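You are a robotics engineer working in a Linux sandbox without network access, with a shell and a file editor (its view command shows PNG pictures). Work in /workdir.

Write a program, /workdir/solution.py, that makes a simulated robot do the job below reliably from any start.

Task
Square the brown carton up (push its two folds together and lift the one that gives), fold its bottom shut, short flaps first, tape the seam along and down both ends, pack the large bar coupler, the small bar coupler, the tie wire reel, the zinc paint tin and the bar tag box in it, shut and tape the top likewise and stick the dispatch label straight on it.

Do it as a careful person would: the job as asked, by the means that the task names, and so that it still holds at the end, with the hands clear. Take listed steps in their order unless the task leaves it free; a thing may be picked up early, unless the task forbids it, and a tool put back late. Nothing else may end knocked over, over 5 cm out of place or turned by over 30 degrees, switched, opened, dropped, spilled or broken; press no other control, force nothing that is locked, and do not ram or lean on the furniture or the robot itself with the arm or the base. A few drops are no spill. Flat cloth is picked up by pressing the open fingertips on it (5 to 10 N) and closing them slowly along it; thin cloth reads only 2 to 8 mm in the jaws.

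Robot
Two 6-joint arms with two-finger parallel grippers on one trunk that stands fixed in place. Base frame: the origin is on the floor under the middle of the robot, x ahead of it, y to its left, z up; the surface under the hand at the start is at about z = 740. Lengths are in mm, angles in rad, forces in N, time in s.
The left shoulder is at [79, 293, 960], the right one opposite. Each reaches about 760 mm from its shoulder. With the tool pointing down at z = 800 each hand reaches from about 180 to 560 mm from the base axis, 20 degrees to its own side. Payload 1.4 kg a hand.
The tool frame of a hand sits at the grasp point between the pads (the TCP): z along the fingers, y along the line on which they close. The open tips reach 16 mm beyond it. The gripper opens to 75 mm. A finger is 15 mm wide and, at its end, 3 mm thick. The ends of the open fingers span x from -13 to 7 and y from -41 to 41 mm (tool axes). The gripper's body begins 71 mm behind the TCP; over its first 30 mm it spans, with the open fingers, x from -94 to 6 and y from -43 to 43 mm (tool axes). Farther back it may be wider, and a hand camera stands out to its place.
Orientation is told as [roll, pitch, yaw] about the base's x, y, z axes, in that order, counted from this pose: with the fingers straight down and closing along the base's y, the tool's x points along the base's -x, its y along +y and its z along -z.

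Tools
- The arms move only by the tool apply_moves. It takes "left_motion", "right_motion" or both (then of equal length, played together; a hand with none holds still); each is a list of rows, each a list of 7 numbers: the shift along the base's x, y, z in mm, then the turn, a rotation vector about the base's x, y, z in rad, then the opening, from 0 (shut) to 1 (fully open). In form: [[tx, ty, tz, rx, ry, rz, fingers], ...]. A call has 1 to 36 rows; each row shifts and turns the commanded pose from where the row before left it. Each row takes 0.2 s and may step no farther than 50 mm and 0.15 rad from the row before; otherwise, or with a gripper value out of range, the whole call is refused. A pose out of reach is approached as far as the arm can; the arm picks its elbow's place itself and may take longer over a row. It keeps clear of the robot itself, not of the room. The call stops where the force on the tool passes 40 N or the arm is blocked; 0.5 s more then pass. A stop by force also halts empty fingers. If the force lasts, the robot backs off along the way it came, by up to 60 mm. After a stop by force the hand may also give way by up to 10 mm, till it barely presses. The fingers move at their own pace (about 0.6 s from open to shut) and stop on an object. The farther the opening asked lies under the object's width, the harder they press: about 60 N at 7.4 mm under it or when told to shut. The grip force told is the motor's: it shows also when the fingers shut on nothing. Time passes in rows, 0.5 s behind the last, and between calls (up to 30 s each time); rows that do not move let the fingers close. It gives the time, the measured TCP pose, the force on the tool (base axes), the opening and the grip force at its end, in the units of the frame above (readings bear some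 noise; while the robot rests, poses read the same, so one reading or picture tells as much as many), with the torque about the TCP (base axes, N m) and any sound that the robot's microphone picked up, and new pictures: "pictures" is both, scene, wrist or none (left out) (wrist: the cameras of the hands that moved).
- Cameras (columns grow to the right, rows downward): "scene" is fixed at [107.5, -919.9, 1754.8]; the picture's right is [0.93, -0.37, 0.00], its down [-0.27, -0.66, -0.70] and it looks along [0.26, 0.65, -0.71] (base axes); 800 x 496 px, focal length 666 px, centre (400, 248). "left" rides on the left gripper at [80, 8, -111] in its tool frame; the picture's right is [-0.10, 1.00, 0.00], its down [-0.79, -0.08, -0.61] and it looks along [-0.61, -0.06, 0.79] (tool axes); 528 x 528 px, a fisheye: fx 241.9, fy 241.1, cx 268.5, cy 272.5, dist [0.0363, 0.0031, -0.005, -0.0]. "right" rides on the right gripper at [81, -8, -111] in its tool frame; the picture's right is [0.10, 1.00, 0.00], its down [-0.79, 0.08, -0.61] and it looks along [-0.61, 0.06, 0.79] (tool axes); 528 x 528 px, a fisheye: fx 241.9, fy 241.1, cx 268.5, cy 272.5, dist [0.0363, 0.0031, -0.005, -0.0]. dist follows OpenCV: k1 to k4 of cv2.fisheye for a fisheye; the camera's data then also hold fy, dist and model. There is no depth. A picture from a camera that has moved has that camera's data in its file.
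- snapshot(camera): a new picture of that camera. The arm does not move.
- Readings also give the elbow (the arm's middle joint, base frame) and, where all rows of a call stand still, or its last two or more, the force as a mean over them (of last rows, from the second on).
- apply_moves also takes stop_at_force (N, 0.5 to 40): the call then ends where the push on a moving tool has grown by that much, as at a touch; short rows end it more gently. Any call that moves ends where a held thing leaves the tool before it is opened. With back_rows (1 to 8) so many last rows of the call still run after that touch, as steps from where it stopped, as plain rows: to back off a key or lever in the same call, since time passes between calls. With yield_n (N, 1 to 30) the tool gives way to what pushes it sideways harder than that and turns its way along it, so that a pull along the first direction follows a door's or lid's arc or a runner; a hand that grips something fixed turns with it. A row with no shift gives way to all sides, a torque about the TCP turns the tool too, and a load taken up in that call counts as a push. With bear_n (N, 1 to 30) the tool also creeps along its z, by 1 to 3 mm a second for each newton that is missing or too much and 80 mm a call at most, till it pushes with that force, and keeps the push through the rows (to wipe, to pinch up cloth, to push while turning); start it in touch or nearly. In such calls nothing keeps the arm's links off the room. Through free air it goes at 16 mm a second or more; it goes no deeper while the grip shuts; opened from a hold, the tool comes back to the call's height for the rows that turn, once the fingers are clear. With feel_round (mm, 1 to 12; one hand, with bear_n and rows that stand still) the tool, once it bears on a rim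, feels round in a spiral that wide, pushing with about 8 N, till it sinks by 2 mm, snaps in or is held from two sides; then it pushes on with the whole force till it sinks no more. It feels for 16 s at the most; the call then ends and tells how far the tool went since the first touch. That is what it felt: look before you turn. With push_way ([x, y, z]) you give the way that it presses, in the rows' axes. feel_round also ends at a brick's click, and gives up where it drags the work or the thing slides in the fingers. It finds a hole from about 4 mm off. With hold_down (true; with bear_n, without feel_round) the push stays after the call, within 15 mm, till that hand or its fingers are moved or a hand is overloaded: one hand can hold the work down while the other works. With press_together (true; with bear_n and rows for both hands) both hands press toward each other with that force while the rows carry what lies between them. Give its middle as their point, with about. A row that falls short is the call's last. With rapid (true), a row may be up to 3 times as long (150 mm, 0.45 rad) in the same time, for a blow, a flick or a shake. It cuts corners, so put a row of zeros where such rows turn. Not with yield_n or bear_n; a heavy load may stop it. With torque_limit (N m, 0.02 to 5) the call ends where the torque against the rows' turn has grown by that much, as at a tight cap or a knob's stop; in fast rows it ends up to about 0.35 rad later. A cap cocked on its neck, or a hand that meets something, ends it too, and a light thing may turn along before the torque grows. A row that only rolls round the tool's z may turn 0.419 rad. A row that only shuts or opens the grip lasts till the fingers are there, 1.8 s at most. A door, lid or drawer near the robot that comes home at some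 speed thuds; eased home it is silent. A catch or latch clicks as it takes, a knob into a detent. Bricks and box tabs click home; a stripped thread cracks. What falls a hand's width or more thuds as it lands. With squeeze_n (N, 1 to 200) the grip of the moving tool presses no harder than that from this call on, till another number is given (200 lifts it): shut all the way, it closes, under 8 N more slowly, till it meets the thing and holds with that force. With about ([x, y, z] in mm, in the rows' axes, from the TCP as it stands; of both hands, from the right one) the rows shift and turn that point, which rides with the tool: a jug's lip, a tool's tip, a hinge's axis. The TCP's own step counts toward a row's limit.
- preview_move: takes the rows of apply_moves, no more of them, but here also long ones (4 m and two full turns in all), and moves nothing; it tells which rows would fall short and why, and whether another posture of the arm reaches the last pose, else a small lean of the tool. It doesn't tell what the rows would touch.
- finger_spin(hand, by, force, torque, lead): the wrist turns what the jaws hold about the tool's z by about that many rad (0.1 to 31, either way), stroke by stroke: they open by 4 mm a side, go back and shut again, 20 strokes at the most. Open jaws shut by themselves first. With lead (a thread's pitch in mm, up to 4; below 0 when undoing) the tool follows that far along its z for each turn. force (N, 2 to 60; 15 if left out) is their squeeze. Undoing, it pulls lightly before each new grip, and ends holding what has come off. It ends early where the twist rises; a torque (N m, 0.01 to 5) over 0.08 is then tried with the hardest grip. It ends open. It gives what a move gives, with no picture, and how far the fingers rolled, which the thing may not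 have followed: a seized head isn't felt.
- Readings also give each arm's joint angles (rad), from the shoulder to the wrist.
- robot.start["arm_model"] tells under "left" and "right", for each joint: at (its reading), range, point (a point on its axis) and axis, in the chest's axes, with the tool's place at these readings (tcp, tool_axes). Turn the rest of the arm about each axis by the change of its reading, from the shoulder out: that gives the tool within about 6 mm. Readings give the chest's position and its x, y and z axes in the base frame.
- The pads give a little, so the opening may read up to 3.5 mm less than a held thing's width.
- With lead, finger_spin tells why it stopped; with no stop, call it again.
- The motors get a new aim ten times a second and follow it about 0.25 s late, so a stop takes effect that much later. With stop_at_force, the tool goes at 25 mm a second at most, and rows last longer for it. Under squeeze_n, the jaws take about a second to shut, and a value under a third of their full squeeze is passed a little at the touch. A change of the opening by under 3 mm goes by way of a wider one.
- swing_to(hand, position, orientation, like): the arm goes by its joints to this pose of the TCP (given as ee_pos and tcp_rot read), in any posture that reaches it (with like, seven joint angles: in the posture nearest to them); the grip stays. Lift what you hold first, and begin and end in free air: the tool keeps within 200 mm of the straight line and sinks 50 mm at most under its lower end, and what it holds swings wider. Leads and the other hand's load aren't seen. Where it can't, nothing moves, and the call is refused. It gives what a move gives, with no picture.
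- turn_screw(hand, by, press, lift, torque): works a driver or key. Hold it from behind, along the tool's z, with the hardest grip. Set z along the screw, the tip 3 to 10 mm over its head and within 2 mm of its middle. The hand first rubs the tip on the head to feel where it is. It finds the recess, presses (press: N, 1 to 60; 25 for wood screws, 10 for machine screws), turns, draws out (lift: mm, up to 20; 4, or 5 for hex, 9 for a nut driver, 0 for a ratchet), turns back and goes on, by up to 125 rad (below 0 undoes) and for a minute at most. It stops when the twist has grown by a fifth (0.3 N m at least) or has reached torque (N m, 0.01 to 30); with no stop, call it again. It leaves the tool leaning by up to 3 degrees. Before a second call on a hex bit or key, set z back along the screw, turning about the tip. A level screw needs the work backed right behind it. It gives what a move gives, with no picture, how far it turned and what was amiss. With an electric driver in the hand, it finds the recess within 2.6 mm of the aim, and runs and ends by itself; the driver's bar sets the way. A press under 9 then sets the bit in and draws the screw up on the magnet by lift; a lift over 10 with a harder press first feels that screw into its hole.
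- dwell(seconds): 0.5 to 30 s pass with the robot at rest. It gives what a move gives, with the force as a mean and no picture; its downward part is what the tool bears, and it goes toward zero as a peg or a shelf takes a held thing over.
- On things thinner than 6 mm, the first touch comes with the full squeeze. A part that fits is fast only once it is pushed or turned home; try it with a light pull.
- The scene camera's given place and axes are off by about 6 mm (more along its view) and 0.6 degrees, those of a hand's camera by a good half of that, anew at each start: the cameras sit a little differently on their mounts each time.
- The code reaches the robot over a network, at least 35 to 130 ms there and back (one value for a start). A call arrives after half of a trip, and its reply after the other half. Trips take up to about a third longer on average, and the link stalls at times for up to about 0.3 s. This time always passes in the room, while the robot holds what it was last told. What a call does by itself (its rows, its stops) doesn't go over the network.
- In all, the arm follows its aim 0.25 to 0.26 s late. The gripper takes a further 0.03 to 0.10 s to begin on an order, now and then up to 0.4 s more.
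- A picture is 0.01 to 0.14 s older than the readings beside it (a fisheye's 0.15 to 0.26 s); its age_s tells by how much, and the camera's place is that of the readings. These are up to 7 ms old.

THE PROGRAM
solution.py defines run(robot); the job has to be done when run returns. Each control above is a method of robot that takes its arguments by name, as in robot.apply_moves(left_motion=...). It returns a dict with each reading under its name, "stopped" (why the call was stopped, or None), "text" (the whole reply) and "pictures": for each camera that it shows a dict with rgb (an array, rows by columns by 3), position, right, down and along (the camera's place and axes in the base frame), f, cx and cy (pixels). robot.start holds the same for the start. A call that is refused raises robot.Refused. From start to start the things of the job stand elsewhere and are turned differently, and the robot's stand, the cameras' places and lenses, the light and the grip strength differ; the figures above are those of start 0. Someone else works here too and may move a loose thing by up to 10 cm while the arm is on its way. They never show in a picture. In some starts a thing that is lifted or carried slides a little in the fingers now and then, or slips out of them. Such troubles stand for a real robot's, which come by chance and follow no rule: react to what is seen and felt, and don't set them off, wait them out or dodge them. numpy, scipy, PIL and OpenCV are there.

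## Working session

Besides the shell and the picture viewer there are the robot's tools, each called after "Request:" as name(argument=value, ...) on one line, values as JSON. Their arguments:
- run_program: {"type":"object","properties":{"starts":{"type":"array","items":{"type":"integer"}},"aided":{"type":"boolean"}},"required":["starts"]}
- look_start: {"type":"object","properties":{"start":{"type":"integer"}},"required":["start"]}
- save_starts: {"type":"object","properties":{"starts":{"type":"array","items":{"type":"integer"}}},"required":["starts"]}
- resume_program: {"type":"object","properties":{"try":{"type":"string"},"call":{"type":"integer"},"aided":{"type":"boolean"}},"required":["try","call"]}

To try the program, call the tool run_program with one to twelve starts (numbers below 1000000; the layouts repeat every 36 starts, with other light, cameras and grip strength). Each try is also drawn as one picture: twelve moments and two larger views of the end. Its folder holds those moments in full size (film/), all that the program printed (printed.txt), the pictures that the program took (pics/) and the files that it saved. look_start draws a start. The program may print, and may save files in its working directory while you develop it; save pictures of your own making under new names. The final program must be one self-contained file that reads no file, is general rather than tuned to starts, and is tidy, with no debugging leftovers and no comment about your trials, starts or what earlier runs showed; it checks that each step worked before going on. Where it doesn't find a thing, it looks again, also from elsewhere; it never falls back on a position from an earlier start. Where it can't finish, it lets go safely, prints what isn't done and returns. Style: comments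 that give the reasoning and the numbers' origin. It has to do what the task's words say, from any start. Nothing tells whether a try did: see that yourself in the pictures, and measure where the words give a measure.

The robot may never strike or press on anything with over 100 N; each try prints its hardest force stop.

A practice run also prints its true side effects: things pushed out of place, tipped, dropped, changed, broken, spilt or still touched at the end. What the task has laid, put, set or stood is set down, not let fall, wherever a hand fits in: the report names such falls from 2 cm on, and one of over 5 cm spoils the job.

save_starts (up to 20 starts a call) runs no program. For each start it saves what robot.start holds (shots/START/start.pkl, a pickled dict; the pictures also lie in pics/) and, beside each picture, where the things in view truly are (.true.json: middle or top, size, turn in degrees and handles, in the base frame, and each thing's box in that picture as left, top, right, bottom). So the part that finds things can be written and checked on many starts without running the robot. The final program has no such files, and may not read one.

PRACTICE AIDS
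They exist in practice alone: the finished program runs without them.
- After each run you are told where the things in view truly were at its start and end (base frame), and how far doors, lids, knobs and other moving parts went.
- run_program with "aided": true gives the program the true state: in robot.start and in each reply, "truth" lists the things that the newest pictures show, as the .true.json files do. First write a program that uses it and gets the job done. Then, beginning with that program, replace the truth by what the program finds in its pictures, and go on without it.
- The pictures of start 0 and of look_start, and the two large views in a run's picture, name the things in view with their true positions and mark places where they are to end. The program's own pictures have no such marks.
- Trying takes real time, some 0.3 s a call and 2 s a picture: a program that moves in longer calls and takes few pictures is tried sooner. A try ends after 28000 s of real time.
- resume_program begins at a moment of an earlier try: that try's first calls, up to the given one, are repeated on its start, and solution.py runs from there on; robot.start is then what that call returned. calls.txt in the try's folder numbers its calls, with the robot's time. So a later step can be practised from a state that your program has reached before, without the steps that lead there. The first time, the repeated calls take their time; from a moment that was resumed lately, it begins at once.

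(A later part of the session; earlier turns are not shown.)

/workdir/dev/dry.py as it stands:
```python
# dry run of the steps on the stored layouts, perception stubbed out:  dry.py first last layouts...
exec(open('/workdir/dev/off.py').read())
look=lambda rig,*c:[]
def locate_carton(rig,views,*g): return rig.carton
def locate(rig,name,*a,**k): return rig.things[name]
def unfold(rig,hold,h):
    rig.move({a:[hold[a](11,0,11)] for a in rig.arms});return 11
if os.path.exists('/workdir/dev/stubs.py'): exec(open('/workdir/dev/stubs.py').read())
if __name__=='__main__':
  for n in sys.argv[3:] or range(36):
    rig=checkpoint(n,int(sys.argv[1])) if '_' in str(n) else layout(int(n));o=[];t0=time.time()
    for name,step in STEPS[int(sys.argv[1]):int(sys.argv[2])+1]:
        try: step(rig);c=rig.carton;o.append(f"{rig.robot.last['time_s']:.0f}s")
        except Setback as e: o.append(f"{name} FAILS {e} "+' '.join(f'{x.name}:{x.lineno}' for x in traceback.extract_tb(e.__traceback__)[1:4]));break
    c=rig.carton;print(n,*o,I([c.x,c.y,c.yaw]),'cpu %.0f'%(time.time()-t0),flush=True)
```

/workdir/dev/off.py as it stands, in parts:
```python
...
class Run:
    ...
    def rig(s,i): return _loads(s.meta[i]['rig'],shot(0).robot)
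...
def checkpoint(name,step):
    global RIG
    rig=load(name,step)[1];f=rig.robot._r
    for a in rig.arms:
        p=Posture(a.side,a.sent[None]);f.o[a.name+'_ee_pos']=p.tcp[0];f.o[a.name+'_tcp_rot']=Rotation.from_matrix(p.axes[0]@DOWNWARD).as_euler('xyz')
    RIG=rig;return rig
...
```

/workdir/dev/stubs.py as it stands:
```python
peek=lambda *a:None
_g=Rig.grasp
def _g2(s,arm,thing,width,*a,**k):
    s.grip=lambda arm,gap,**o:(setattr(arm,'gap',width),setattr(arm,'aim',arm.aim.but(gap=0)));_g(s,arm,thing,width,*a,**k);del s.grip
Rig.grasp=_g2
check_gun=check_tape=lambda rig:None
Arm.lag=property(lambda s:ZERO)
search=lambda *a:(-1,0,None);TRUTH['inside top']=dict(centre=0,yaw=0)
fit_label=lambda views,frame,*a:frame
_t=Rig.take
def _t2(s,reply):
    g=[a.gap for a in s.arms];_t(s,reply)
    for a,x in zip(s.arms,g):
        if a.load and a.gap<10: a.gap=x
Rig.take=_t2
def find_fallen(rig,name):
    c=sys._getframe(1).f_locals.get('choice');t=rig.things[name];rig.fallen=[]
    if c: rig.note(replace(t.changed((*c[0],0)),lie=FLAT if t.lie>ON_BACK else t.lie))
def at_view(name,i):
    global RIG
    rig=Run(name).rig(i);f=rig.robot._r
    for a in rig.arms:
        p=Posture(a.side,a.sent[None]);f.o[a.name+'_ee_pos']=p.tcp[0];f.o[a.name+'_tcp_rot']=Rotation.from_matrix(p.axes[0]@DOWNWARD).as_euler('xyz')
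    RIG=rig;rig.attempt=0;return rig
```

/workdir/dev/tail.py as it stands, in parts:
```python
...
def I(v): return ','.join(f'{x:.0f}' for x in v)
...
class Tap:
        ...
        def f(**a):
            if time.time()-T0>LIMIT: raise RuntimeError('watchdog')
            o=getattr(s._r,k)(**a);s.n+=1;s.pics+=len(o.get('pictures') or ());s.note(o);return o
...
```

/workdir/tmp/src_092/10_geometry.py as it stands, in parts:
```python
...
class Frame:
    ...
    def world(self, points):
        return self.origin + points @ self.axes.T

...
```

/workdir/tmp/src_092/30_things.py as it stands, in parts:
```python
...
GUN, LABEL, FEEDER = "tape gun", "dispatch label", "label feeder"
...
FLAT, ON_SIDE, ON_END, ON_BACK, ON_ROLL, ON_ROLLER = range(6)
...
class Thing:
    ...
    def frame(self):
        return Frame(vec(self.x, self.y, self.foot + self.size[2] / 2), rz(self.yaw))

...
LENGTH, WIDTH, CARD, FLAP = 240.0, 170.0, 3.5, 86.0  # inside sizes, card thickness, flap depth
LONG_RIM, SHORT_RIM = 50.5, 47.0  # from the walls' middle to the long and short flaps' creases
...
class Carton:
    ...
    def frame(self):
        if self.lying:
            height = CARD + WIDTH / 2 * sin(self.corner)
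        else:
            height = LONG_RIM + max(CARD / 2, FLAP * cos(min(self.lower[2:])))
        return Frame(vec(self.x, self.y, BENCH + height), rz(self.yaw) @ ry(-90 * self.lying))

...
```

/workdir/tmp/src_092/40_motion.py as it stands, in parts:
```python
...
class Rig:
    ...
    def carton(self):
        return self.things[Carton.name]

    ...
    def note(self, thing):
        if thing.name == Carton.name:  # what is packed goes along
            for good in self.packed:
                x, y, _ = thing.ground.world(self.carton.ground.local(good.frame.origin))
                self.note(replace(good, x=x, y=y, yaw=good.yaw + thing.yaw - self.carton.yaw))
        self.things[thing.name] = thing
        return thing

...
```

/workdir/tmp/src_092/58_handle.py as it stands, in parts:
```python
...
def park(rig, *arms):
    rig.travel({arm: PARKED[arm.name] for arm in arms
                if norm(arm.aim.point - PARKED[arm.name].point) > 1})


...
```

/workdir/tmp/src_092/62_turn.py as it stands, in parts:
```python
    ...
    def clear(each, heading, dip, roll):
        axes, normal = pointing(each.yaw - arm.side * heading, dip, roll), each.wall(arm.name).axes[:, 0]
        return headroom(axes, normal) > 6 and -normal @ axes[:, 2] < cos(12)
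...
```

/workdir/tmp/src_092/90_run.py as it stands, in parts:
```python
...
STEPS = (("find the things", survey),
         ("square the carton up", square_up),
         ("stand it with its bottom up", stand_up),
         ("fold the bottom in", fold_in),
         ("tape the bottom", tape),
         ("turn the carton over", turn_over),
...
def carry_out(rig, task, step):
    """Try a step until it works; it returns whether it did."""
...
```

```bash
cd /workdir; cat dev/b.py; cat dev/x_drop.py; cat src/90_run.py; cat src/58_handle.py; cat tmp/rec2.py
```

```text
#!/usr/bin/env python3
"""b.py final | b.py [-x extra.py] [-r rundir step] [-u upto] [-v]"""
import sys,glob,pickle,zlib,base64
a=sys.argv[1:]
s='\n\n'.join(open(f).read() for f in sorted(glob.glob('/workdir/src/*.py')))
if 'final' in a: s=''.join(l for l in s.splitlines(True) if not l.rstrip().endswith('# DEV'))
else:
    s+=open('/workdir/dev/tail.py').read()
    if '-v' in a: s+='VERBOSE=True\n'
    if '-t' in a: s+=f'LIMIT={a[a.index("-t")+1]}\n'
    if '-a' in a: s+=f'ATTEMPTS={a[a.index("-a")+1]}\n'
    if '-s' in a: s+=f'SPAN={a[a.index("-s")+1]}\n'
    if '-u' in a: s+=f'UPTO={a[a.index("-u")+1]}\n'
    for i in [i for i,x in enumerate(a) if x in('-r','-m')]:  # -r run step | -m run view step
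        L=pickle.load(open(f'/workdir/runs/{a[i+1]}/log.pkl','rb'))
        if a[i]=='-r': cp=L['cps'][int(a[i+2])]
        else: m=L['views'][int(a[i+2])];cp=(int(a[i+3]),m['call'],m['rig'],m['truth'])
        s+=f'RESUMES.append(({a[i]=="-m"},{base64.b64encode(zlib.compress(pickle.dumps(cp)))!r}))\n';print('resume',a[i+1],'call',cp[1])
    if '-x' in a: s+=open(a[a.index('-x')+1]).read()
open('/workdir/solution.py','w').write(s);compile(s,'solution.py','exec')
_put=put;DONE=[]
def put(rig,arm,thing,down,up):
    k=int(abs(rig.robot.start['left_ee_pos'][0])*10+abs(rig.robot.start['right_ee_pos'][1])*10)
    if thing.name==GOODS[k%5] and thing.foot>=FLOOR and not DONE:
        DONE.append(1);print('HOOK drop',thing.name,k//5%3)
        rig.move({arm:[a.but(gap=0) for a in down[:1+k//5%3]]})
        rig.grip(arm,min(arm.gap+10,75));rig.grip(arm,0)
    _put(rig,arm,thing,down,up)
# ---------------------------------------------------------------------------------------------
# The job
# ---------------------------------------------------------------------------------------------

ATTEMPTS = 8
# Each step takes up the work from whatever state an earlier attempt at it has left.
STEPS = (("find the things", survey),
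         ("square the carton up", square_up),
         ("stand it with its bottom up", stand_up),
         ("fold the bottom in", fold_in),
         ("tape the bottom", tape),
         ("turn the carton over", turn_over),
         *[(f"pack the {name}", partial(pack, name=name)) for name in GOODS],
         ("fold the top in", fold_in),
         ("tape the top", tape),
         ("lay the label on", lay_label),
         ("press the label down", press_label))


def back_out(rig, arm):
    """A way out of a tight spot, in steps toward more room; in doubt up and backward."""
    steps = unit(np.array(list(itertools.product((-1, 0, 1), (-1, 0, 1), (0, 1))), float))
    way = [arm.aim]
    for _ in range(12):
        tries = [way[-1].shifted(20 * step).but(axes=ry(tilt) @ way[-1].axes)
                 for tilt in (0, -5) for step in steps]
        room = rig.rate(arm, [[aim] for aim in tries], enough=40)
        bias = steps @ (5 * UP - 4 * way[-1].axes[:, 2])
        best = np.argmax(room + np.r_[bias, bias - 2])
        way.append(tries[best])
        if len(way) > 3 and room[best] > 30:
            break
    return way


def let_go(rig):
    """Take the forces off, and bring the hands into the open, as far as that goes."""
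    with suppress(Setback):
        rig.move({arm: [Aim(arm.tool(*TIP), arm.tool.axes, arm.aim.gap)] for arm in rig.arms}, 40)
    for arm in rig.arms:
        with suppress(Setback):
            if not arm.load and arm.aim.gap < arm.gap - 1.5:  # the fingers pinch something
                rig.grip(arm, min(arm.gap + 20, FULL_GAP))
    for arm in rig.arms * 2:
        with suppress(Setback):
            if rig.rate(arm, [[arm.aim]], enough=40)[0] < 30:
                rig.move({arm: back_out(rig, arm)}, 60)


def recover(rig):
    """After a setback, free the hands and see how things now are."""
    let_go(rig)
    if rig.bench is None:
        return
    park(rig, *[arm for arm in rig.arms if not arm.load])
    locate_carton(rig, look(rig, "left", "right"), *rig.maybe)
    if GUN in rig.fallen:
        find_fallen(rig, GUN)
    if rig.fallen or rig.left.holds(*GOODS) or rig.attempt in (3, 6):
        review_goods(rig)
    for arm in rig.arms[:1 + (rig.carton.lower != SHUT)]:  # the right hand may go on packing
        if arm.holds(*GOODS):
            leave(rig, arm)
    park(rig, *[arm for arm in rig.arms if not arm.load])


def carry_out(rig, task, step):
    """Try a step until it works; it returns whether it did."""
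    for rig.attempt in range(ATTEMPTS):
        try:
            if rig.attempt:
                recover(rig)
            rig.maybe = ()
            step(rig)
            return True
        except Setback as setback:
            print(f"{task}: {setback}")
            failed(rig, setback)  # DEV
    return False


def clear_away(rig):
    """Lay down what the hands still hold, and take them away from the work."""
    for arm in rig.arms:
        if arm.holds(GUN):
            return_gun(rig)
        elif arm.holds(*GOODS):
            leave(rig, arm)
    park(rig, *rig.arms)


def finish(rig, cleanly):
    for _ in range(3):
        try:
            if not cleanly:
                let_go(rig)
            clear_away(rig)
            return
        except Setback as setback:
            print(f"clearing away: {setback}")
            cleanly = False


def run(robot):
    rig, left_over = Rig(robot), list(STEPS)
    while left_over and carry_out(rig, *left_over[0]):
        left_over.pop(0)
    finish(rig, not left_over)
    print("Not done: " + "; ".join(task for task, _ in left_over) if left_over else "All done.")
# ---------------------------------------------------------------------------------------------
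# Handling things
# ---------------------------------------------------------------------------------------------

def line_up(rig, relook, way, choices, arms, cost=None, **rules):
    """Bring the hands to the beginning of the best way(arm, *choice) and look from there. It
    returns each arm's choice, once the thing that relook(views) finds has stayed in its place."""
    for _ in range(4):
        chosen, beside = {}, len(arms) == 1
        for arm in arms[::-1]:
            chosen[arm] = rig.best(arm, partial(way, arm), choices(arm) if callable(choices) else choices,
                                   cost, **{"beside": beside, **rules})
            beside = way(arm, *chosen[arm])[::2]
        rig.travel({arm: way(arm, *chosen[arm])[0] for arm in arms})
        before = {arm: arm.aim for arm in rig.arms}
        relook(look(rig, *[arm.name for arm in arms]))
        strayed = [arm for arm in rig.arms if arm.aim is not before[arm]]  # for a second look
        park(rig, *[arm for arm in strayed if arm not in arms])
        starts = {arm: way(arm, *chosen[arm])[0] for arm in arms}
        if all(norm(aim.point - before[arm].point) < 12
               and norm(turn_between(aim.axes, before[arm].axes)) < 0.15 for arm, aim in starts.items()):
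            rig.travel({arm: starts[arm] for arm in arms if arm in strayed})
            return chosen
    raise Setback("the thing does not stay in its place")


def park(rig, *arms):
    rig.travel({arm: PARKED[arm.name] for arm in arms
                if norm(arm.aim.point - PARKED[arm.name].point) > 1})


def lower(rig, arm, way, *more):
    """Go down a way, with a halt to make sure of the aim before its last 20 mm."""
    low = [aim for aim in way if aim.point[2] < way[-1].point[2] + 20]
    rig.move({arm: way[:-len(low)]})
    rig.settle(arm, within=2)
    rig.move({arm: [*low, *more]}, 45)


def take(rig, arm, name, width, held, down, *up):
    """Come down around a thing, grasp it and lift it."""
    rig.fallen.append(name)  # if this goes wrong, it does not lie as it seemed to
    lower(rig, arm, down)
    if arm.lag[2] > 9:
        raise Setback(f"a finger has come down on the {name}")
    rig.grasp(arm, rig.things[name], width, held)
    rig.fallen.pop()
    rig.move({arm: [aim.but(gap=0) for aim in up]}, 60)


def put(rig, arm, thing, down, up):
    """Set the load down as `thing` by the way `down`, and leave it by the way `up`. The gun's
    heavy nose may have sagged in the fingers, and is pressed level."""
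    press, sag = (6, 25) if thing.name == GUN else (2.5, 12)
    lower(rig, arm, [aim.but(gap=0) for aim in down], down[-1].but(gap=0, force=-press * UP))
    if arm.lag[2] > sag + 10 * rig.attempt:
        raise Setback(f"the {thing.name} has come down on something")
    rig.release(arm, thing, down[-1].gap)
    rig.move({arm: [aim.but(gap=max(aim.gap, arm.aim.gap)) for aim in up]})


def shove(rig, name, steps):
    """Push a good, or the gun by its roll, with the shut fingertips 15 mm below its top.
    `steps` maps the ways (x, y) by which it might be pushed to their merits."""
    def way(_, step, *pose):
        body, step = rig.things[name].prisms()[name == GUN], vec(*step, 0)
        hull = body.hull() - body.frame.origin
        touch = Aim(body.frame.origin + (hull @ unit(step)).min() * unit(step)
                    + (hull[:, 2].max() - 15) * UP, pointing(*pose))
        first = touch.shifted(-18 * unit(step))
        return [first.shifted(45 * UP), first, touch.shifted(step), first.shifted(step + 45 * UP)]

    def possible(arm):
        choices = list(itertools.product(steps, range(-90, 91, 20), (30, 42, 55, 75, 100),
                                         range(-180, 180, 45)))
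        for part, ignore in ((slice(2), ()), (slice(2, 4), (name,))):
            choices = choices and list(itertools.compress(choices, rig.rate(
                arm, [way(arm, *choice)[part] for choice in choices], touch=("bench",),
                ignore=("carton lower", *ignore), beside=[PARKED[rig.other(arm).name]]) > 1))
        return choices

    options = {arm: possible(arm) for arm in rig.arms}
    arm = max(options, key=lambda arm: max((steps[step] for step, *_ in options[arm]), default=-np.inf))
    if not options[arm]:
        raise Setback(f"neither hand can get at the {name}")
    park(rig, rig.other(arm))
    choice = line_up(rig, partial(locate, rig, name), lambda *choice: way(*choice)[:2], options[arm],
                     [arm], lambda step, heading, dip, roll: abs(dip - 75) / 20 - steps[step],
                     ignore=("carton lower",), touch=("bench",))[arm]
    print("  shove", name, I(choice[0]), choice[1:], I([steps[choice[0]], max(steps.values())]))  # DEV
    rig.fallen.append(name)
    rig.settle(arm, within=2)
    rig.move({arm: way(arm, *choice)}, 40)
    find_fallen(rig, name)


def free_up(rig, name, room):
    """Shove a thing out of a corner, or into reach, until room(thing) is enough for a grip."""
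    for _ in range(3):
        thing = rig.things[name]
        if room(thing) > 2:
            return
        hull = np.vstack([prism.hull() for prism in thing.prisms()])

        def free(step):
            swept = np.linspace(hull, hull + step, 9)
            return (rig.bench.distance(thing.frame.world(thing.centre) + step) < -40
                    and all(shape.distance(swept).min() > min(shape.distance(hull).min(), 2) - 1
                            for shape in rig.obstacles((name,))))

        steps = [length * rz(bearing)[:, 0] for length in (40, 80) for bearing in range(0, 360, 30)]
        shove(rig, name, {(*step[:2],): room(thing.changed(step)) for step in filter(free, steps)})
exec(open('/workdir/dev/stress.py').read().split("if __name__=='__main__':\n  for seed")[0])
ATTEMPTS=3
if len(sys.argv)>2: exec(open(sys.argv[2]).read())
RUNS=['092_start49','091_start52','092_start51','092_start57','092_start60','091_start40']
PTS=[(440,130),(520,120),(600,44),(640,-40),(650,-125),(650,-200),(640,-290),(620,-360)]
for seed in eval(sys.argv[1]):
    R=np.random.default_rng(seed);rig=checkpoint(RUNS[seed%6],13);NOTES.clear();t0=time.time();f=io.StringIO()
    with contextlib.redirect_stdout(f):
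        park(rig,*rig.arms);g=rig.things[GUN];c=vec(*PTS[seed%8],0);lie=(FLAT,FLAT,ON_BACK)[R.integers(3)]
        for k in range(999):
            n=replace(g,x=0,y=0,yaw=R.normal((-90,-90,-90,-100,-120,120,90,50)[seed%8],35),lie=lie);p=c-n.frame.world(n.centre)+R.normal(0,20+k/10,3);n=replace(n,x=p[0],y=p[1])
            if not clash(rig,n): break
        rig.note(n);rig.tape_laid=True;ok=carry_out(rig,*STEPS[12])
    g=rig.things.get(GUN,n);print(seed,I([*n.frame.world(n.centre)[:2],n.yaw,n.lie]),'ok' if ok else 'FAIL at '+I([*g.frame.world(g.centre)[:2],g.yaw]),f.getvalue().count('  shove'),'%.0fs'%(time.time()-t0),*[x[:40] for x in NOTES[-1:]],flush=True)
```

```bash
cd /workdir; cat src/57_survey.py; python3 -c "
for s in (1001,1034,1054,62,63,66,67,68,69,70,71): print(s, s%36)"
```

```text
# ---------------------------------------------------------------------------------------------
# Finding the things
# ---------------------------------------------------------------------------------------------

MATERIALS = {LARGE: ("steel",), SMALL: ("brass",), TAGS: ("yellow",), TIN: ("steel", "green"),
             REEL: ("blue", "white"), FEEDER: ("black", "white"), GUN: ("red",)}
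# The plainest things are looked for first, so that their places are ruled out for the others.
PLAINEST_FIRST = TAGS, REEL, TIN, SMALL, LARGE


def pattern(thing):
    """What a thing looks like from above. A cut at half height lies within its outline from
    wherever it is seen."""
    name, (length, width, height) = thing.name, thing.size
    level = partial(patch, length=length, width=None if thing.round else max(width, 24))
    patches = [(level(height / 2), *MATERIALS[name])]
    if name == GUN and thing.lie == FLAT:
        patches.append((patch(height / 2, 108, at=TAPE_ROLL), "tape", "red"))
    elif thing.lie == ON_BACK:  # the side plate hides half of the roll and some of the handle
        patches = [(patch(height / 2, 100, 24, (-13, 0)), "red"),
                   (patch(height - 8, 80, 44, (TAPE_ROLL[0], -56)), "tape", "red")]
    elif name == GUN:
        hub = LIES[thing.lie] @ TAPE_ROLL
        patches.append((patch(height / 2 + hub[2] + 20, 98, 49, hub), "tape", "red"))
    elif name == FEEDER:
        patches += [(level(10), "black"), (patch(height, *SIZES[LABEL][:2], (LABEL_LEAD, 0)), "white")]
    elif name == TIN:
        patches += [(level(5), "green"), (level(height), "steel")][:1 + thing.round]
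    elif name == REEL and thing.round:
        patches = [(level(height), "blue"), (level(height), *MATERIALS[name])]
    return patches


def find_bench(rig, views):
    """The bench top measures 700 by 1200 mm, and the carton lies near its front, in the middle."""
    carton, size = rig.carton, (700, 1200)
    middle = carton.ground(170, 0, 0)[:2]
    plan = Plan(views, middle - 900, middle + 900, 8)
    score, x, y, yaw = plan.match([(patch(0, *size), "bench")], carton.yaw + np.arange(-45, 46),
                                  norm(plan.xy - middle) < 220)
    print(f"  bench {score:.2f}", I([x, y, yaw, *(middle - (x, y))]))  # DEV
    if score < 0.2:
        raise Setback("the bench is not to be seen")
    return block("bench", Frame(vec(x, y, BENCH), rz(yaw)), (*size, 999))


def find_board(rig, views):
    """The instruction board, 420 by 300 mm, stands behind the carton and leans back."""
    carton = rig.carton
    middle = carton.frame(0, 60, -300)[:2]
    plan = Plan(views, middle - 450, middle + 450, 6, carton.prisms())
    score, x, y, yaw = plan.match([(patch(3, 60, 420), "steel")],
                                  carton.yaw + np.arange(-45, 46, 3), norm(plan.xy - middle) < 200)
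    foot = Frame(vec(x, y, BENCH), rz(yaw)).child((-30, 0, 0), ry(20))
    return [block("board", foot.child((30, 0, 150)), (60, 440, 320))] if score > 0.15 else []


def on_top(thing):
    return thing.name == GUN and thing.foot > FLOOR


def search(rig, views, known, reach):
    """Look for a thing within `reach` of where it was known. It returns by how much its edges are
    plainer than they need be, how likely it is all in all, and the thing as it is seen."""
    name, middle, patches = known.name, known.frame.origin[:2], pattern(known)
    others = [prism for thing in rig.things.values() if thing.name != name
              for prism in thing.prisms()]
    corners = rig.bench.frame.world(BOX_CORNERS * rig.bench.extent)[:, :2]
    span = reach + max(norm(p.frame.origin[:2]) + norm(p.extent[:2]) for p, *_ in patches)
    low, high = np.clip([middle - span, middle + span], corners.min(0), corners.max(0))
    others = [prism for prism in others if prism.distance(vec(*middle, BENCH)) < span + 150]
    plan = Plan(views, low - 30, high + 30, 3 if name in GOODS else 5, others)
    points = np.dstack([plan.xy, np.full(plan.xy.shape[:2], known.foot + 10)])
    overhang = 20 if name == GUN else -10  # the gun's handle may stand out over the bench's edge
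    allowed = ((rig.bench.distance(points) < overhang) & (norm(plan.xy - middle) < reach)
               & ((rig.carton.covers(points) == (known.foot >= FLOOR)) | on_top(known)))
    for prism in others:
        allowed &= prism.distance(points) > 3
    for board in rig.fixtures:  # its pictures are not the things
        allowed &= (np.abs(board.frame.local(points)[..., :2] - (200, 0)) > (240, 230)).any(-1)
    yaws = {GUN: range(-180, 180, 4), FEEDER: range(90, 270, 5)}.get(
        name, known.yaw + np.arange(-90, 90, 6))
    score, x, y, yaw = plan.match(patches, [known.yaw] if known.round else yaws, allowed, known.foot)
    print(f"  search {name} {known.lie} {known.foot:.0f} {score:.2f}", I([x, y]), end="")  # DEV
    guesses = [replace(known, x=x, y=y, yaw=yaw)] * (score > 0.22)
    if name == GUN:  # along its length, its colours tell its place only roughly
        guesses = [guess.changed(by * guess.frame.axes[:, 0]) for guess in guesses for by in (0, -12, 12)]
    if name in rig.things and name not in rig.fallen:  # steel shows little colour
        guesses.append(known)
    merit, thing = max((pin_down(rig, views, guess, others) for guess in guesses),
                       key=lambda pair: pair[0], default=(0, known))
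    print(f" -> {merit:.2f}", I([thing.x, thing.y, thing.yaw]), "true", I(TRUTH.get(name.replace("tape", "red tape"), {}).get("centre", ())))  # DEV
    return merit - (0.5 if name == GUN else 0.64), 3 * merit + score - apart(known, thing) / 500, thing


def pin_down(rig, views, thing, others):
    """How well the edges of a thing that is roughly known show in the views, and its place."""
    views = nearest(views, thing.frame.origin, 4)
    if thing.name in GOODS:
        snaps = [pair for pair in (snap(rig, view, thing, others) for view in views) if pair[0]]
        merit = np.mean([merit for merit, _ in snaps] or 0)
        return merit, thing.changed(next((by for each, by in snaps if each > 0.85 * merit), ZERO))
    reach, edges = {GUN: (10, any_edges if on_top(thing) else card_edges), FEEDER: (20, paper_edges)}[thing.name]
    result = fit(views, lambda by: thing.changed(by).prisms()[thing.name == FEEDER:3], (5, 5, 6),
                 reach, edges, others + thing.prisms()[3:], 6.0)
    return result.support, thing.changed(result.x)


def look_afresh(rig, target, facing=UP, arm=None):
    """Views of a place from somewhere else, by the hand on whose side of the carton it lies."""
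    arm = arm or (rig.left if target[1] > rig.carton.y - 50 else rig.right)
    aims, _ = vantages(rig, arm, target, 60)  # things may not be where they should: keep well off
    rays = unit(np.array([aim.tool(*HAND_BODY[-1, :3]) for aim in aims]) - target)
    hidden = np.any([ray_hits(prism, target + 30 * facing, rays) < 300
                     for prism in rig.carton.prisms()], 0)
    aside = np.abs([ray @ aim.axes[:, 1] for ray, aim in zip(rays, aims)])
    merits = rays @ facing - hidden - 0.4 * aside + 0.3 * rig.random.random(len(aims))
    rig.travel({arm: aims[merits.argmax()]}, 55)
    return look(rig, arm.name, "scene")


def any_way_up(*things):
    return [replace(thing, lie=lie) for thing in things for lie in (FLAT, *OTHER_LIES[thing.name])]


def locate(rig, name, views, reach=140, *guesses):
    """Find a thing where it was last seen or, as someone may move it by 100 mm, around there."""
    for turn, more in enumerate((0, 0, 100, 100, 300, 600, 600)):
        tries = guesses or (any_way_up(rig.things[name]) if more else [rig.things[name]])
        merit, _, thing = max((search(rig, views, guess, reach + more) for guess in tries),
                              key=lambda find: (find[0] > 0, find[1]))
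        if merit > 0:
            return rig.note(thing)
        thing = (thing, tries[0])[turn % 2]
        views = look_afresh(rig, thing.frame.world(thing.centre))
    raise Setback(f"the {name} is not to be seen")


def find_fallen(rig, name):
    """A thing that has slipped may lie any way up: on the bench, in the carton or on top of it."""
    known, feet, views = rig.things[name], [BENCH], look(rig, "scene", "left", "right")
    if name in GOODS and rig.carton.lower == SHUT and apart(known, rig.carton) < 220:
        feet.append(FLOOR)
        views += look_afresh(rig, rig.carton.ground(0, 0, 20), UP, rig.right)[:1]
    if name == GUN and rig.carton.upper == SHUT and apart(known, rig.carton) < 320:
        feet.append(rig.carton.frame(0, 0, LONG_RIM + CARD / 2)[2])
    for reach in (300, 40):  # roughly at first, then from close by
        views += look_afresh(rig, known.frame.world(known.centre))[:1]
        known = locate(rig, name, views, reach, *any_way_up(*[replace(known, foot=foot) for foot in feet]))
    rig.fallen = [other for other in rig.fallen if other != name]


def review_goods(rig):
    """After a mishap with one good, the others may not be where they were either."""
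    others = [good for good in rig.loose if good.name not in rig.fallen]
    views = others and look_afresh(rig, np.mean([good.frame.origin for good in others], 0))
    for name in PLAINEST_FIRST:
        if name in rig.fallen:
            find_fallen(rig, name)
        elif rig.things.get(name) in others:
            locate(rig, name, views)


class Shadowgraph:
    """Where a view shows card, on a screen that stands in the carton and faces the camera."""
    CELL, HALF = 7, 50

    def __init__(self, view, middle, others):
        ray = middle - view.frame.origin
        right = unit(np.cross(ray, UP))
        self.frame = Frame(view.frame.origin, np.c_[right, np.cross(unit(ray), right), unit(ray)])
        self.depth = norm(ray)
        rows, columns = np.mgrid[-self.HALF:self.HALF + 1, -self.HALF:self.HALF + 1] * self.CELL
        points = self.frame.world(np.dstack([columns, rows, np.full(rows.shape, self.depth)]))
        colours = view.colours(view.project(points))
        self.seen = view.sees(points, others)
        self.card = self.seen & (likeness(colours, "brown") > 0.3)

    def shadow(self, plates):
        local = self.frame.local(plates)
        cells = local[..., :2] / np.maximum(local[..., 2:], 20) * self.depth / self.CELL + self.HALF
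        canvas = np.zeros(self.seen.shape, np.uint8)
        for outline in np.round(cells * 8).astype(np.int32):
            cv2.fillConvexPoly(canvas, outline, 1, shift=3)
        return self.seen & (canvas > 0)


def measure_flap(views, carton, side):
    """The carton with a long flap at the angle at which its free edges show best."""
    name, angles = f"carton upper {side} flap", np.arange(-20, 80, 2)
    others = [prism for prism in carton.prisms() if prism.name != name]
    flaps = [prism for angle in angles for prism in carton.folded(**{side: angle}).prisms()
             if prism.name == name]
    merits = -np.minimum(np.abs(angles - carton.upper[SIDES.index(side)]) / 15, 2)
    for view in views:
        edges = [edge_points(view, flap, 20, np.not_equal) for flap in flaps]
        owners, edges = np.repeat(range(len(edges)), [len(each) for each in edges]), np.vstack(edges)
        free = norm(carton.flap(side, 0).local(edges[:, 2])[:, ::2]) > 25
        seen = free & view.sees(edges[:, ::4], others).all(1)
        if seen.any():
            merits += np.max([np.bincount(owners[seen], sharpness(view, edges[seen], aside) - 0.5,
                                          len(angles)) for aside in (-1.5, 0, 1.5)], 0)
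    return carton.folded(**{side: float(angles[gaussian_filter1d(merits, 0.8).argmax()])})


def match_carton(rig, views, guess):
    """The carton like `guess` that the views show, and how well they show it (1 at best)."""
    others = [prism for name, thing in rig.things.items() if name in (GUN, FEEDER)
              for prism in thing.prisms()]
    screens = [Shadowgraph(view, guess.frame.origin, others) for view in views]
    plate = np.array([(0, 1, 1), (0, -1, 1), (0, -1, -1), (0, 1, -1)])

    def shadows(carton):
        plates = np.array([prism.frame.world(plate * prism.extent) for prism in carton.prisms()])
        return [(screen.shadow(plates), screen.card) for screen in screens]

    def merits(changes):
        return vec(*[sum(2 * (shadow & card).sum() - shadow.sum()
                         for shadow, card in shadows(guess.changed(change)))
                     for change in changes]) - 8 * norm(changes / spread) ** 2

    stiff = guess.taped or guess.corner < 8
    spread = vec(45, 45, 15, 1e-3 if stiff else 12 if guess.lying else 5)
    carton = guess.changed(rig.hunt(merits, [0 * spread], spread, np.geomspace(1, 0.08, 10), 32, 4)[1])
    for sides in [(), SIDES[2:]][:1 + (not guess.lying and guess.upper != SHUT)]:
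        for side in sides:
            carton = measure_flap(views, carton, side)
        result = fit(views, lambda x: carton.changed(x).prisms(), spread / 5, 10, others=others)
        carton = carton.changed(result.x)
    both = either = 0
    for shadow, card in shadows(carton):
        near = cv2.dilate(shadow.astype(np.uint8), np.ones((13, 13))) > 0
        both, either = both + (shadow & card).sum(), either + (shadow | card & near).sum()
    print(f"  match {both / max(either, 200):.2f} {result.support:.2f} {result.count}", I([carton.x, carton.y, carton.yaw, carton.corner, *carton.upper[2:]]))  # DEV
    return carton, min(both / max(either, 200), result.support)


def locate_carton(rig, views, *guesses):
    """Fit the carton to the hands' views and the scene: as it is known, or as one of the guesses."""
    views, guesses = views + look(rig, "scene"), [rig.carton, *guesses]
    for turn in (0, 35, -35, 0):
        carton, quality = max((match_carton(rig, views, guess) for guess in guesses),
                              key=lambda pair: pair[1])
        if quality > 0.7:
            return rig.note(carton)
        if quality > 0.45:
            rig.note(carton)
        guesses.append(carton.changed((0, 0, turn)))
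        views = look_afresh(rig, rig.carton.frame.origin)
    raise Setback("the carton does not look as it should")


def survey(rig):
    """Calibrate, then find the bench and all that is on it."""
    views = look(rig, "scene", "left", "right")
    calibrate(rig, views)
    rig.bench, rig.fixtures = find_bench(rig, views), find_board(rig, views)
    for name in (GUN, FEEDER, *PLAINEST_FIRST):
        aside = -380 if name == GUN else 420
        locate(rig, name, views, 300, Thing(name, rig.carton.x, rig.carton.y + aside, 0))
1001 29
1034 26
1054 10
62 26
63 27
66 30
67 31
68 32
69 33
70 34
71 35
```

```bash
cd /workdir; cat > tmp/rec3.py <<'E'
exec(open('/workdir/dev/stress.py').read().split("if __name__=='__main__':\n  for seed")[0])
ATTEMPTS=3
RUNS=['092_start49','091_start52','092_start51','092_start57','092_start60','091_start40']
for seed in eval(sys.argv[1]):
    R=np.random.default_rng(seed);rig=checkpoint(RUNS[seed%6],13);NOTES.clear();t0=time.time();f=io.StringIO()
    with contextlib.redirect_stdout(f):
        park(rig,*rig.arms);g=rig.things[GUN];c=rig.carton.frame(0,R.uniform(-80,80),0);lie=(FLAT,FLAT,ON_BACK)[R.integers(3)]
        n=replace(g,x=0,y=0,yaw=rig.carton.yaw+R.normal(-80,15),lie=lie,foot=rig.carton.frame(0, 0, LONG_RIM + CARD / 2)[2]);p=c-n.frame.world(n.centre)+R.normal(0,10,3);n=replace(n,x=p[0],y=p[1])
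        rig.note(n);rig.tape_laid=True;ok=carry_out(rig,*STEPS[12])
    g=rig.things.get(GUN,n);print(seed,I([*n.frame.world(n.centre)[:2],n.yaw,n.lie]),'ok' if ok else 'FAIL at '+I([*g.frame.world(g.centre)[:2],g.yaw]),f.getvalue().count('  shove'),'%.0fs'%(time.time()-t0),*[x[:40] for x in NOTES[-1:]],flush=True)
E
python3 dev/b.py -t 4500; (timeout 280 python3 tmp/rec3.py "range(8)" > tmp/o1.txt 2>&1 &) ; timeout 280 python3 dev/dry.py 1 14 26 27 2>&1 | tail -12; cat tmp/o1.txt
```

```text
  roller 24,-150,38
  roller 26,-114,108
  roller -8,-75,54
  roller 4,142,63
  roller 2,176,36
  carry back 20,20,20,20
  gun back 0,0
  pinch 0 14 Thing(name='label feeder', x=np.float64(679.2009249171799), y=np.float64(211.81096224546337), yaw=np.float64(166.88144756966432), foot=740.0, lie=0) None
  lay -1 32
    None
    None
27 44s 59s 94s 210s 242s 288s 335s 382s 431s 478s 514s 630s 668s 722s 460,-137,6 cpu 57
0 457,-116,-65,0 ok 0 1s
1 435,-126,-69,3 ok 0 3s
2 445,-157,-82,0 ok 0 0s
3 456,-205,-67,0 ok 0 1s
4 467,-81,-51,3 ok 0 3s
5 456,-73,-77,0 ok 0 1s
6 456,-116,-113,0 ok 0 1s
7 438,-122,-78,3 ok 0 2s
```

```bash
cd /workdir; cat src/68_pack.py; sed -n 1,60p dev/stress.py
```

```text
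# ---------------------------------------------------------------------------------------------
# Packing
# ---------------------------------------------------------------------------------------------

# Between the upright flaps the hand has little room, and the left end must stay free for the short
# flap there to be bent down. This layout leaves the most room by the shapes of hand and goods.
# For each good: the turn of the grip (see at_good) and the choice for `stowing`.
SLOTS = {LARGE: (90, vec(-14, -97, 0, 91, 36, -2, 3, 8)),
         SMALL: (0, vec(35, 24, 0, 91, -4, -15, -12, -8)),
         REEL: (0, vec(50, -43, 0, 129, 20, -10, -10, 2)),
         TIN: (0, vec(-20, -50, 0, 89, 18, -2, 4, 10)),
         TAGS: (0, vec(-19, 13, 0, 90, -9, 0, 1, 16))}
HANDOVER = 360, 90  # the middle of what both hands reach from above
# Heights and tilts on the way in: high up, the wrist cannot bend far enough to point straight down.
SHAFT = (215, 20), (170, 10), (120, 0), (45, 0)


def grip_width(good, turn):
    return good.size[0 if turn > 45 else 1]


def at_good(good, turn, pitch, lean=0.0, play=20.0):
    """The open fingers around a good, their tips 5 mm above its foot. At a `turn` of 0 they close
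    across it, at 90 on its ends. `pitch` tilts the hand alone, `lean` the good with it. Tilted back
    by more than 48 degrees, the hand grips higher up, as its camera would meet the bench."""
    width, height = grip_width(good, turn), good.size[2]
    axes = rz(good.yaw + turn) @ rx(lean) @ ry(pitch) @ DOWNWARD
    at = vec(-2.5, 0, TIP[2] - min(height / 2 - 5, 15) / cos(pitch))
    return Aim(vec(good.x, good.y, good.foot + (height * cos(lean) + width * abs(sin(lean))) / 2),
               axes, min(width + play, FULL_GAP), at=at + 2.4 * min(pitch + 48, 0) * UP @ axes)


def fetching_way(good, turn, pitch, spin=0.0):
    aim = at_good(good.changed((0, 0, spin)), turn, pitch)
    return [aim.shifted(z * UP) for z in (80, good.size[2] + 3, 0)]


def raised(aim, z, tilt):
    return aim.shifted(z * UP).but(axes=ry(-tilt) @ aim.axes)


def spins(good):
    """The turns about the upright after which a good looks the same."""
    return [(spin,) for spin in range(0, 360, 15 if good.round else 180)]


def all_grips(good):
    both = good.name in (LARGE, SMALL) and good.lie == FLAT
    return itertools.product((0, 90) if both else (0,), (-54, *range(-48, 37, 12)))


def fetching_room(rig, arm, goods, grip, gone=()):
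    """For each of these places of a good, the room that the hand has to take or leave it there."""
    ways = [fetching_way(good, *grip, *spin) for good in goods for spin in spins(good)]
    return rig.rate(arm, ways, ignore=(goods[0].name, "carton lower", *gone), touch=("bench",),
                    beside=[PARKED[rig.other(arm).name]]).reshape(len(goods), -1).max(1)


def best_room(rig, arm, good, gone=()):
    return max(fetching_room(rig, arm, [good], grip, gone)[0] for grip in all_grips(good))


def fetch(rig, arm, name, grip, least=-3):
    def way(_, spin):
        return fetching_way(rig.things[name], *grip, spin)

    park(rig, rig.other(arm))
    spin, = line_up(rig, partial(locate, rig, name), way, spins(rig.things[name]), [arm], least=least,
                    ignore=(name, "carton lower"), touch=("bench",))[arm]
    good, aims = rig.things[name], way(arm, spin)
    held = Frame(aims[-1].at, aims[-1].axes.T @ rz(good.yaw + spin))
    take(rig, arm, name, grip_width(good, grip[0]), held, aims[1:], *aims[-3::-1])


def free_places(rig, good, margin=50):
    """Places for a good, so far from the bench's edge and with room for the fingers around it."""
    points = np.array(list(itertools.product(range(180, 600, 20), range(-160, 500, 20), [BENCH + 15])))
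    room = np.min([shape.distance(points) for shape in rig.obstacles((good.name,))], 0)
    return [replace(good, x=x, y=y, foot=BENCH)
            for x, y, _ in points[(room > 58) & (rig.bench.distance(points) < -margin)]]


def leave(rig, arm):
    """Set the held good down on the bench, as near to the left hand as there is room."""
    held = arm.load.frame

    def way(place):
        aim = Aim(place.frame.origin, place.frame.axes @ held.axes.T, min(arm.gap + 20, FULL_GAP),
                  at=held.origin)
        return [aim.shifted(80 * UP), aim.shifted(35 * UP), aim]

    places = [(replace(place, yaw=yaw),) for place in free_places(rig, arm.load.thing)[::3]
              for yaw in range(0, 360, 30)]
    place, = rig.best(arm, way, places,
                      lambda place: norm((place.frame.origin - rig.left.aim.point)[:2]) / 20,
                      touch=("bench",))
    rig.travel({arm: way(place)[0].but(gap=0)}, pace=0.7)
    put(rig, arm, place, way(place), way(place)[:1])


def shift(rig, arm, places, merits):
    """Move a good to the best of the places that the hand can. It returns whether it could."""
    free_up(rig, places[0].name, partial(best_room, rig, arm))
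    good, options = rig.things[places[0].name], []
    for grip in all_grips(good):
        here = fetching_room(rig, arm, [good], grip)[0]
        if here > 2:
            room = np.minimum(here, fetching_room(rig, arm, places, grip))
            scores = np.where(room > 2, room + merits - abs(grip[1]) / 12 - grip[0] / 45, -np.inf)
            options.append((scores.max(), scores.argmax(), grip))
    score, index, grip = max(options, default=(-np.inf, 0, 0))
    if score == -np.inf:
        return False
    print("  shift", good.name, grip, I([places[index].x, places[index].y, places[index].yaw, score]))  # DEV
    fetch(rig, arm, good.name, grip)
    place = replace(places[index], lie=arm.load.thing.lie)  # as it was seen from close by
    way = partial(fetching_way, place, *grip)
    aims = way(*rig.best(arm, way, spins(place), least=-5, touch=("bench",)))
    rig.travel({arm: aims[0].but(gap=0)}, pace=0.7)
    put(rig, arm, place, aims, aims[:1])
    return True


def make_room(rig, room, *wanted):
    """Put goods aside, away from the carton and from the `wanted` places of things, for as long as
    they keep room(goods taken as gone) below zero."""
    for _ in GOODS:
        if room(()) >= 0 or room([good.name for good in rig.loose]) < room(()) + 1:
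            return
        zone = [prism for thing in (rig.carton, *wanted) for prism in thing.prisms()]

        def distance(good):
            return min(prism.distance(good.frame.origin) for prism in zone)

        good = max(rig.loose, key=lambda good: room((good.name,)) - distance(good) / 100)
        places = sorted((place for place in free_places(rig, good)
                         if place.y > 110 and distance(place) > 100), key=partial(apart, good))
        places = [place.changed((0, 0, turn)) for place in places[:60:2]
                  for turn in (0, -45, 45, 90)[:1 if good.round else 4]]
        if not (places and shift(rig, rig.left, places, vec(*[-apart(good, p) / 20 for p in places]))):
            raise Setback(f"the {good.name} is in the way")


def gather(rig):
    """Bring over what only the right hand reaches, while the carton is flat and not in its way.
    As there is no later chance, the soft arm may brush what lies beside it."""
    for good in rig.loose:
        room, grip = max((fetching_room(rig, rig.right, [good], grip)[0], grip) for grip in all_grips(good))
        if best_room(rig, rig.left, good, GOODS) < -20 and room > -8:
            fetch(rig, rig.right, good.name, grip, -10)
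            leave(rig, rig.right)


def stowing(carton, good, choice):
    """The good in its place, and the ways down and up again. It comes down a little beside its
    place, where there is more room, and goes the rest just above the floor."""
    x, y, z, heading, pitch, lean, *beside = choice
    turn, (x, y, _) = SLOTS[good.name][0] * (good.lie == FLAT), carton.ground(x, y, 0)
    good = replace(good, x=x, y=y, yaw=carton.yaw + heading - turn, foot=FLOOR + z)
    aim, step = at_good(good, turn, pitch, lean, play=8), carton.ground.axes @ vec(*beside, 0)
    shaft = [raised(aim.shifted(step), max(high - z, 45), tilt) for high, tilt in SHAFT]
    return (good, [*shaft, aim.shifted(step + 6 * UP), aim.shifted(4 * UP), aim],
            [aim.shifted(33 * UP), *shaft[::-1]])


def plan_stowing(rig, good):
    """Suit a good's slot to where the carton and the other goods are. If a fallen good has taken
    the slot, this one goes on top of that."""
    carton, right = rig.carton, rig.right
    others = [shape for shape in rig.obstacles(("carton lower", "carton upper"))
              if shape.distance(carton.frame.origin) < 150]
    rules = {"touch": ("bench",), "beside": False}

    def rooms(choices):
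        goods, downs, ups = zip(*[stowing(carton, good, choice) for choice in choices])
        hulls = np.array([each.prisms()[0].hull() for each in goods])
        steps = np.array([down[-3].point - down[-1].point for down in downs])
        # Brushing something sideways does no harm, coming down on it does.
        return np.min([
            rig.rate(right, [down[:5] for down in downs], ignore=("carton lower", *GOODS), **rules),
            rig.rate(right, [[down[-3], down[-1], up[0]] for down, up in zip(downs, ups)],
                     ignore=("carton lower",), **rules) + 5,
            flap_room(carton, hulls) - 2,
            *[shape.distance(hulls).min(1) + 6 for shape in others],
            *[shape.distance(hulls + steps[:, None]).min(1) for shape in others]], 0)

    def merits(slot, choices):
        room = rooms(choices)
        return (np.minimum(room, 8) + 0.3 * room
                - np.abs(choices - slot) @ vec(0.4, 0.4, 0, 0.02, 0.1, 0.1, 0, 0))

    for level in sorted({0, *[each.foot + each.size[2] - FLOOR for each in rig.packed]}):
        slot = SLOTS[good.name][1] + np.r_[level * UP, [0] * 5]
        _, choice = rig.hunt(partial(merits, slot), [slot], vec(3, 3, 0, 7, 3, 3, 4, 4),
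                             np.geomspace(1.5, 0.2, 7))
        print("  stow", good.name, I(rooms([choice])), I(choice))  # DEV
        if rooms([choice])[0] > -4:
            return choice
    raise Setback(f"there is no room for the {good.name} in the carton")


def flap_room(carton, hulls):
    """How far goods keep from where the left flap swings."""
    return norm(carton.flap("left", 0).local(hulls)[..., ::2]).min(-1) - FLAP


def pass_on(rig, arm, name, grips):
    """Lay a good where the right hand can take it with one of the grips."""
    make_room(rig, lambda gone: best_room(rig, arm, rig.things[name], gone) - 2.5)
    spot = Thing(name, *HANDOVER, 0)
    for berth, margin in ((0, 50), (0, 35), (75, 35), (115, 25)):
        make_room(rig, lambda gone: min([apart(spot, good) - berth for good in rig.loose
                                         if good.name not in (name, *gone)] + [1]), spot)
        good = rig.things[name]
        places = [replace(place, yaw=yaw)
                  for place in sorted(free_places(rig, good, margin), key=partial(apart, spot))[:40]
                  for yaw in range(0, 180, 180 if good.round else 15)]
        for grip in grips:
            room = fetching_room(rig, rig.right, places, grip)
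            some = np.argsort(-room.round(), kind="stable")[:min((room > 9).sum(), 20 if good.round else 120)]
            if len(some) and shift(rig, arm, [places[i] for i in some], room[some]):
                return
    raise Setback(f"the {name} cannot be passed to the right hand")


def take_up(rig, name):
    """Take a good into the right hand, in the grip that its slot calls for."""
    turn, pitch = SLOTS[name][0] * (rig.things[name].lie == FLAT), SLOTS[name][1][4]
    # Held by its ends, a coupler may be set down on the next of its six flats.
    grips = [(turn, pitch - 60), (turn, pitch)][turn == 0:]
    for _ in range(3):
        good = rig.things[name]
        room = [fetching_room(rig, rig.right, [good], grip)[0] for grip in grips]
        if max(room) > 4:
            break
        pass_on(rig, rig.right if good.y < -60 else rig.left, name, grips)
    fetch(rig, rig.right, name, grips[np.argmax(np.minimum(room, 10))])


def fishing_way(good, turn, choice):
    """Down into the carton where there is room, over to a good, and down around its upper part."""
    spin, pitch, lean, ahead, rise, play, *beside = choice
    aim = at_good(good.changed((0, 0, spin)), turn, pitch, lean, play)
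    aim, over = aim.but(at=aim.at + vec(ahead, 0, 0) - rise * UP @ aim.axes), good.size[2] - rise + 3
    return [*[raised(aim.shifted(vec(*beside, -rise)), *each) for each in SHAFT[:-1]],
            aim.shifted(vec(*beside, over + 10)), aim.shifted(over * UP), aim]


def fish_out(rig, name):
    """Take a good out of the carton into which it has fallen, so that it can be set down properly.
    Near a wall the hand may push the flaps 12 mm aside, and the shutting fingers may have to turn
    the good by 25 degrees and tilt it by 15."""
    right, good, rules = rig.right, rig.things[name], {"touch": ("bench",), "beside": False}

    def merits(turn, choices):
        ways = [fishing_way(good, turn, choice) for choice in choices]
        room = np.min([rig.rate(right, [way[part] for way in ways], ignore=ignore, **rules) + give
                       for part, ignore, give in ((slice(4), ("carton lower",), 0),
                                                  (slice(4, 6), ("carton lower", "carton upper"), 0),
                                                  (slice(5, 6), ("carton lower",), 12))], 0)
        # A flap does not give way to what comes down on its edge, as the camera's rod might.
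        body = np.array([way[-1].tool.world(HAND_BODY[:, :3]) for way in ways])
        low = rig.carton.frame.local(body)[..., 2] - HAND_BODY[:, 3] < LONG_RIM + FLAP + 3
        room -= 20 * (low & ~rig.carton.covers(body)).any(1)
        # The tips must come 16 mm below the top, and well below the middle of a round side.
        highest = good.size[2] - (42 if turn and good.lie == ON_SIDE else 21)
        strains = np.c_[wrap(choices[:, 0], 180) * (not good.round), choices[:, 2:5]]
        return np.minimum(room, 6) + 0.1 * room - np.maximum(np.abs(strains) - (25, 15, 6, highest), 0).sum(1)

    inward = 0.3 * (rig.carton.frame.origin - good.frame.origin)[:2]
    choices = [(spin + skew, pitch, lean, 0, 5, 30, *inward) for spin, in spins(good)
               for skew, pitch, lean in itertools.product((-25, 0, 25), (-24, 0, 24), (-12, 0, 12))]
    turns = (0,) if good.round or good.lie == ON_END or name == TAGS else (0, 90)
    merit, choice, turn = max(((*rig.hunt(partial(merits, turn), choices, vec(8, 6, 5, 3, 3, 6, 10, 10),
                                          np.geomspace(2, 0.2, 12)), turn) for turn in turns),
                              key=lambda find: find[0])
    print("  fish", I([merit, turn]), I(choice))  # DEV
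    if merit < -8:
        raise Setback(f"the hand does not fit in beside the {name}")
    park(rig, rig.left)
    line_up(rig, partial(locate, rig, name), lambda _: fishing_way(rig.things[name], turn, choice)[:1],
            [()], [right], least=-8)
    aims = fishing_way(rig.things[name], turn, choice)
    held = Frame(aims[-1].at, at_good(good, turn, choice[1]).axes.T @ rz(good.yaw))
    take(rig, right, name, grip_width(good, turn), held, aims[1:], *aims[-2::-1])


def pack(rig, name):
    right = rig.right
    if not right.load and rig.things[name] in rig.packed:
        if name not in rig.dropped:
            return
        if rig.attempt > 5:
            print(f"The {name} stays in the carton as it has fallen.")
            return
        fish_out(rig, name)
    if right.load and name in rig.dropped:  # that grip does not suit the slot
        leave(rig, right)
    if not right.load:
        put_right(rig)
        take_up(rig, name)
    good = right.load.thing
    slot = plan_stowing(rig, good)
    line_up(rig, partial(locate_carton, rig),
            lambda _: [stowing(rig.carton, good, slot)[1][0].but(gap=0)], [()], [right], least=-4)
    put(rig, right, *stowing(rig.carton, good, plan_stowing(rig, good)))
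    # The hand has felt it arrive. Where the camera sees it, too, that tells its place better.
    merit, _, seen = search(rig, look(rig, "right"), rig.things[name], 15)
    if merit > 0.05:
        rig.note(seen)
# planning stress test with perfect perception: stress.py first last [step]; saves the state at a give-up in tmp/st/
exec(open('/workdir/dev/dry.py').read().split("if __name__")[0])
import contextlib
os.makedirs('/workdir/tmp/st',exist_ok=True)
if not os.path.exists('/workdir/tmp/faults.pkl'):
    pickle.dump([[a.faults for a in load(os.path.basename(d))[1].arms] for d in sorted(glob.glob('/workdir/runs/08[489]*'))],open('/workdir/tmp/faults.pkl','wb'))
FAULTS=pickle.load(open('/workdir/tmp/faults.pkl','rb'));R=np.random.default_rng(0);NOTES=[];PSLIP=0;LANDED={}
def clash(rig,t):
    h=np.vstack([p.hull() for p in t.prisms()])
    return min(s.distance(h).min() for s in rig.obstacles((t.name,'carton lower')[:1+(rig.carton.lower==SHUT)]))<0.5 or rig.bench.distance(t.frame.world(t.centre))>-25 or (rig.carton.covers(t.frame.world(t.centre))!=(t.foot>=FLOOR))
def land(rig,t,c):
    lies=[FLAT]*3+OTHER_LIES[t.name]+[ON_BACK]*(t.name==GUN);lie=lies[R.integers(len(lies))]
    inside=t.name!=GUN and rig.carton.lower==SHUT and rig.carton.covers(c)
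    for k in range(3000):
        n=replace(t,x=0,y=0,yaw=R.uniform(-180,180) if t.name!=GUN else math.degrees(math.atan2(*rig.right.tool.axes[1::-1,2]))+R.normal(0,20+k/30),lie=lie,foot=FLOOR if inside else BENCH)
        p=c-n.frame.world(n.centre)+R.normal(0,5+0.1*(c[2]-BENCH)+k/20,3);n=replace(n,x=p[0],y=p[1])
        if not clash(rig,n): return n
_am=Fake.apply_moves
def _am2(s,**k):
    rig=RIG;names=[f.name for f in traceback.extract_stack()]
    for a in rig.arms:
        rows=k.get(a.name+'_motion',[])
        if a.holds(GUN,*GOODS) and ('follow' in names) and R.random()<PSLIP*len(rows):
            n=R.integers(len(rows))+1;o=_am(s,**{h:r[:n] for h,r in k.items()});_t(rig,o)
            t=LANDED[a.load.thing.name]=land(rig,a.load.thing,a.tool.world(a.load.centre));a.gap=0
            NOTES.append(f"[slip {t.name[:5]} {I([t.x,t.y,t.yaw,t.foot,t.lie])}]");return dict(o,stopped='slip')
    return _am(s,**k)
Fake.apply_moves=_am2
_ff=find_fallen
def find_fallen(rig,name):
    c=sys._getframe(1).f_locals.get('choice');t=rig.things[name];rig.fallen=[n for n in rig.fallen if n!=name]
    if name in LANDED: rig.note(LANDED.pop(name))
    elif c: rig.note(replace(t.changed((*(c[0]+R.normal(0,6,2)),R.normal(0,12))),lie=FLAT if t.lie>ON_BACK else t.lie))
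def locate_carton(rig,views,*g):
    who=sys._getframe(1).f_code.co_name
    if who in('carry','square_up','slide_flat'): rig.note(rig.carton.changed(R.normal((-6*(who=='carry'),0,0),(7,4,2))))
    return rig.carton
def locate(rig,name,*a,**k):
    t=rig.things[name]
    if name in GOODS and t.foot<FLOOR and R.random()<PSLIP*25:
        for _ in range(50):
            n=t.changed(R.uniform(60,100)*rz(R.uniform(0,360))[:,0])
            if not clash(rig,n): NOTES.append(f"[moved {name[:5]} {I([n.x,n.y])}]");return rig.note(n)
    return rig.note(t.changed(R.normal(0,(1.5,1.5,1))))
def failed(rig,e):
    if 'slipped' not in str(e):
        s=f"{e} "+'>'.join(x.name for x in traceback.extract_tb(e.__traceback__)[1:6])
        if not NOTES or re.sub(r'-?\d+','',s)!=re.sub(r'-?\d+','',NOTES[-1]): NOTES.append(s)
def setup(seed):
    global R,PSLIP
    R=np.random.default_rng(seed);rig=layout(seed%36);NOTES.clear();LANDED.clear();PSLIP=(seed//36%2)*0.0025
    for a,f in zip(rig.arms,FAULTS[R.integers(len(FAULTS))]): a.faults=f;rig.reset(a,75)
    d=R.normal(0,3,3)*(1,1,0)
    for t in list(rig.things.values()): rig.things[t.name]=t.changed(d+R.normal(0,(1.5,1.5,1)))
    rig.bench=replace(rig.bench,frame=Frame(rig.bench.frame.origin+R.normal(0,5,3)*(1,1,0),rig.bench.frame.axes));return rig
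def restore(seed):
    global RIG
    rig=shot(0);f=rig.robot._r;blob,f.o=pickle.load(open(f'/workdir/tmp/st/{seed}.pkl','rb'));RIG=rig=_loads(blob,rig.robot);rig.attempt=0;return rig
if __name__=='__main__':
  for seed in eval(sys.argv[1]):
```

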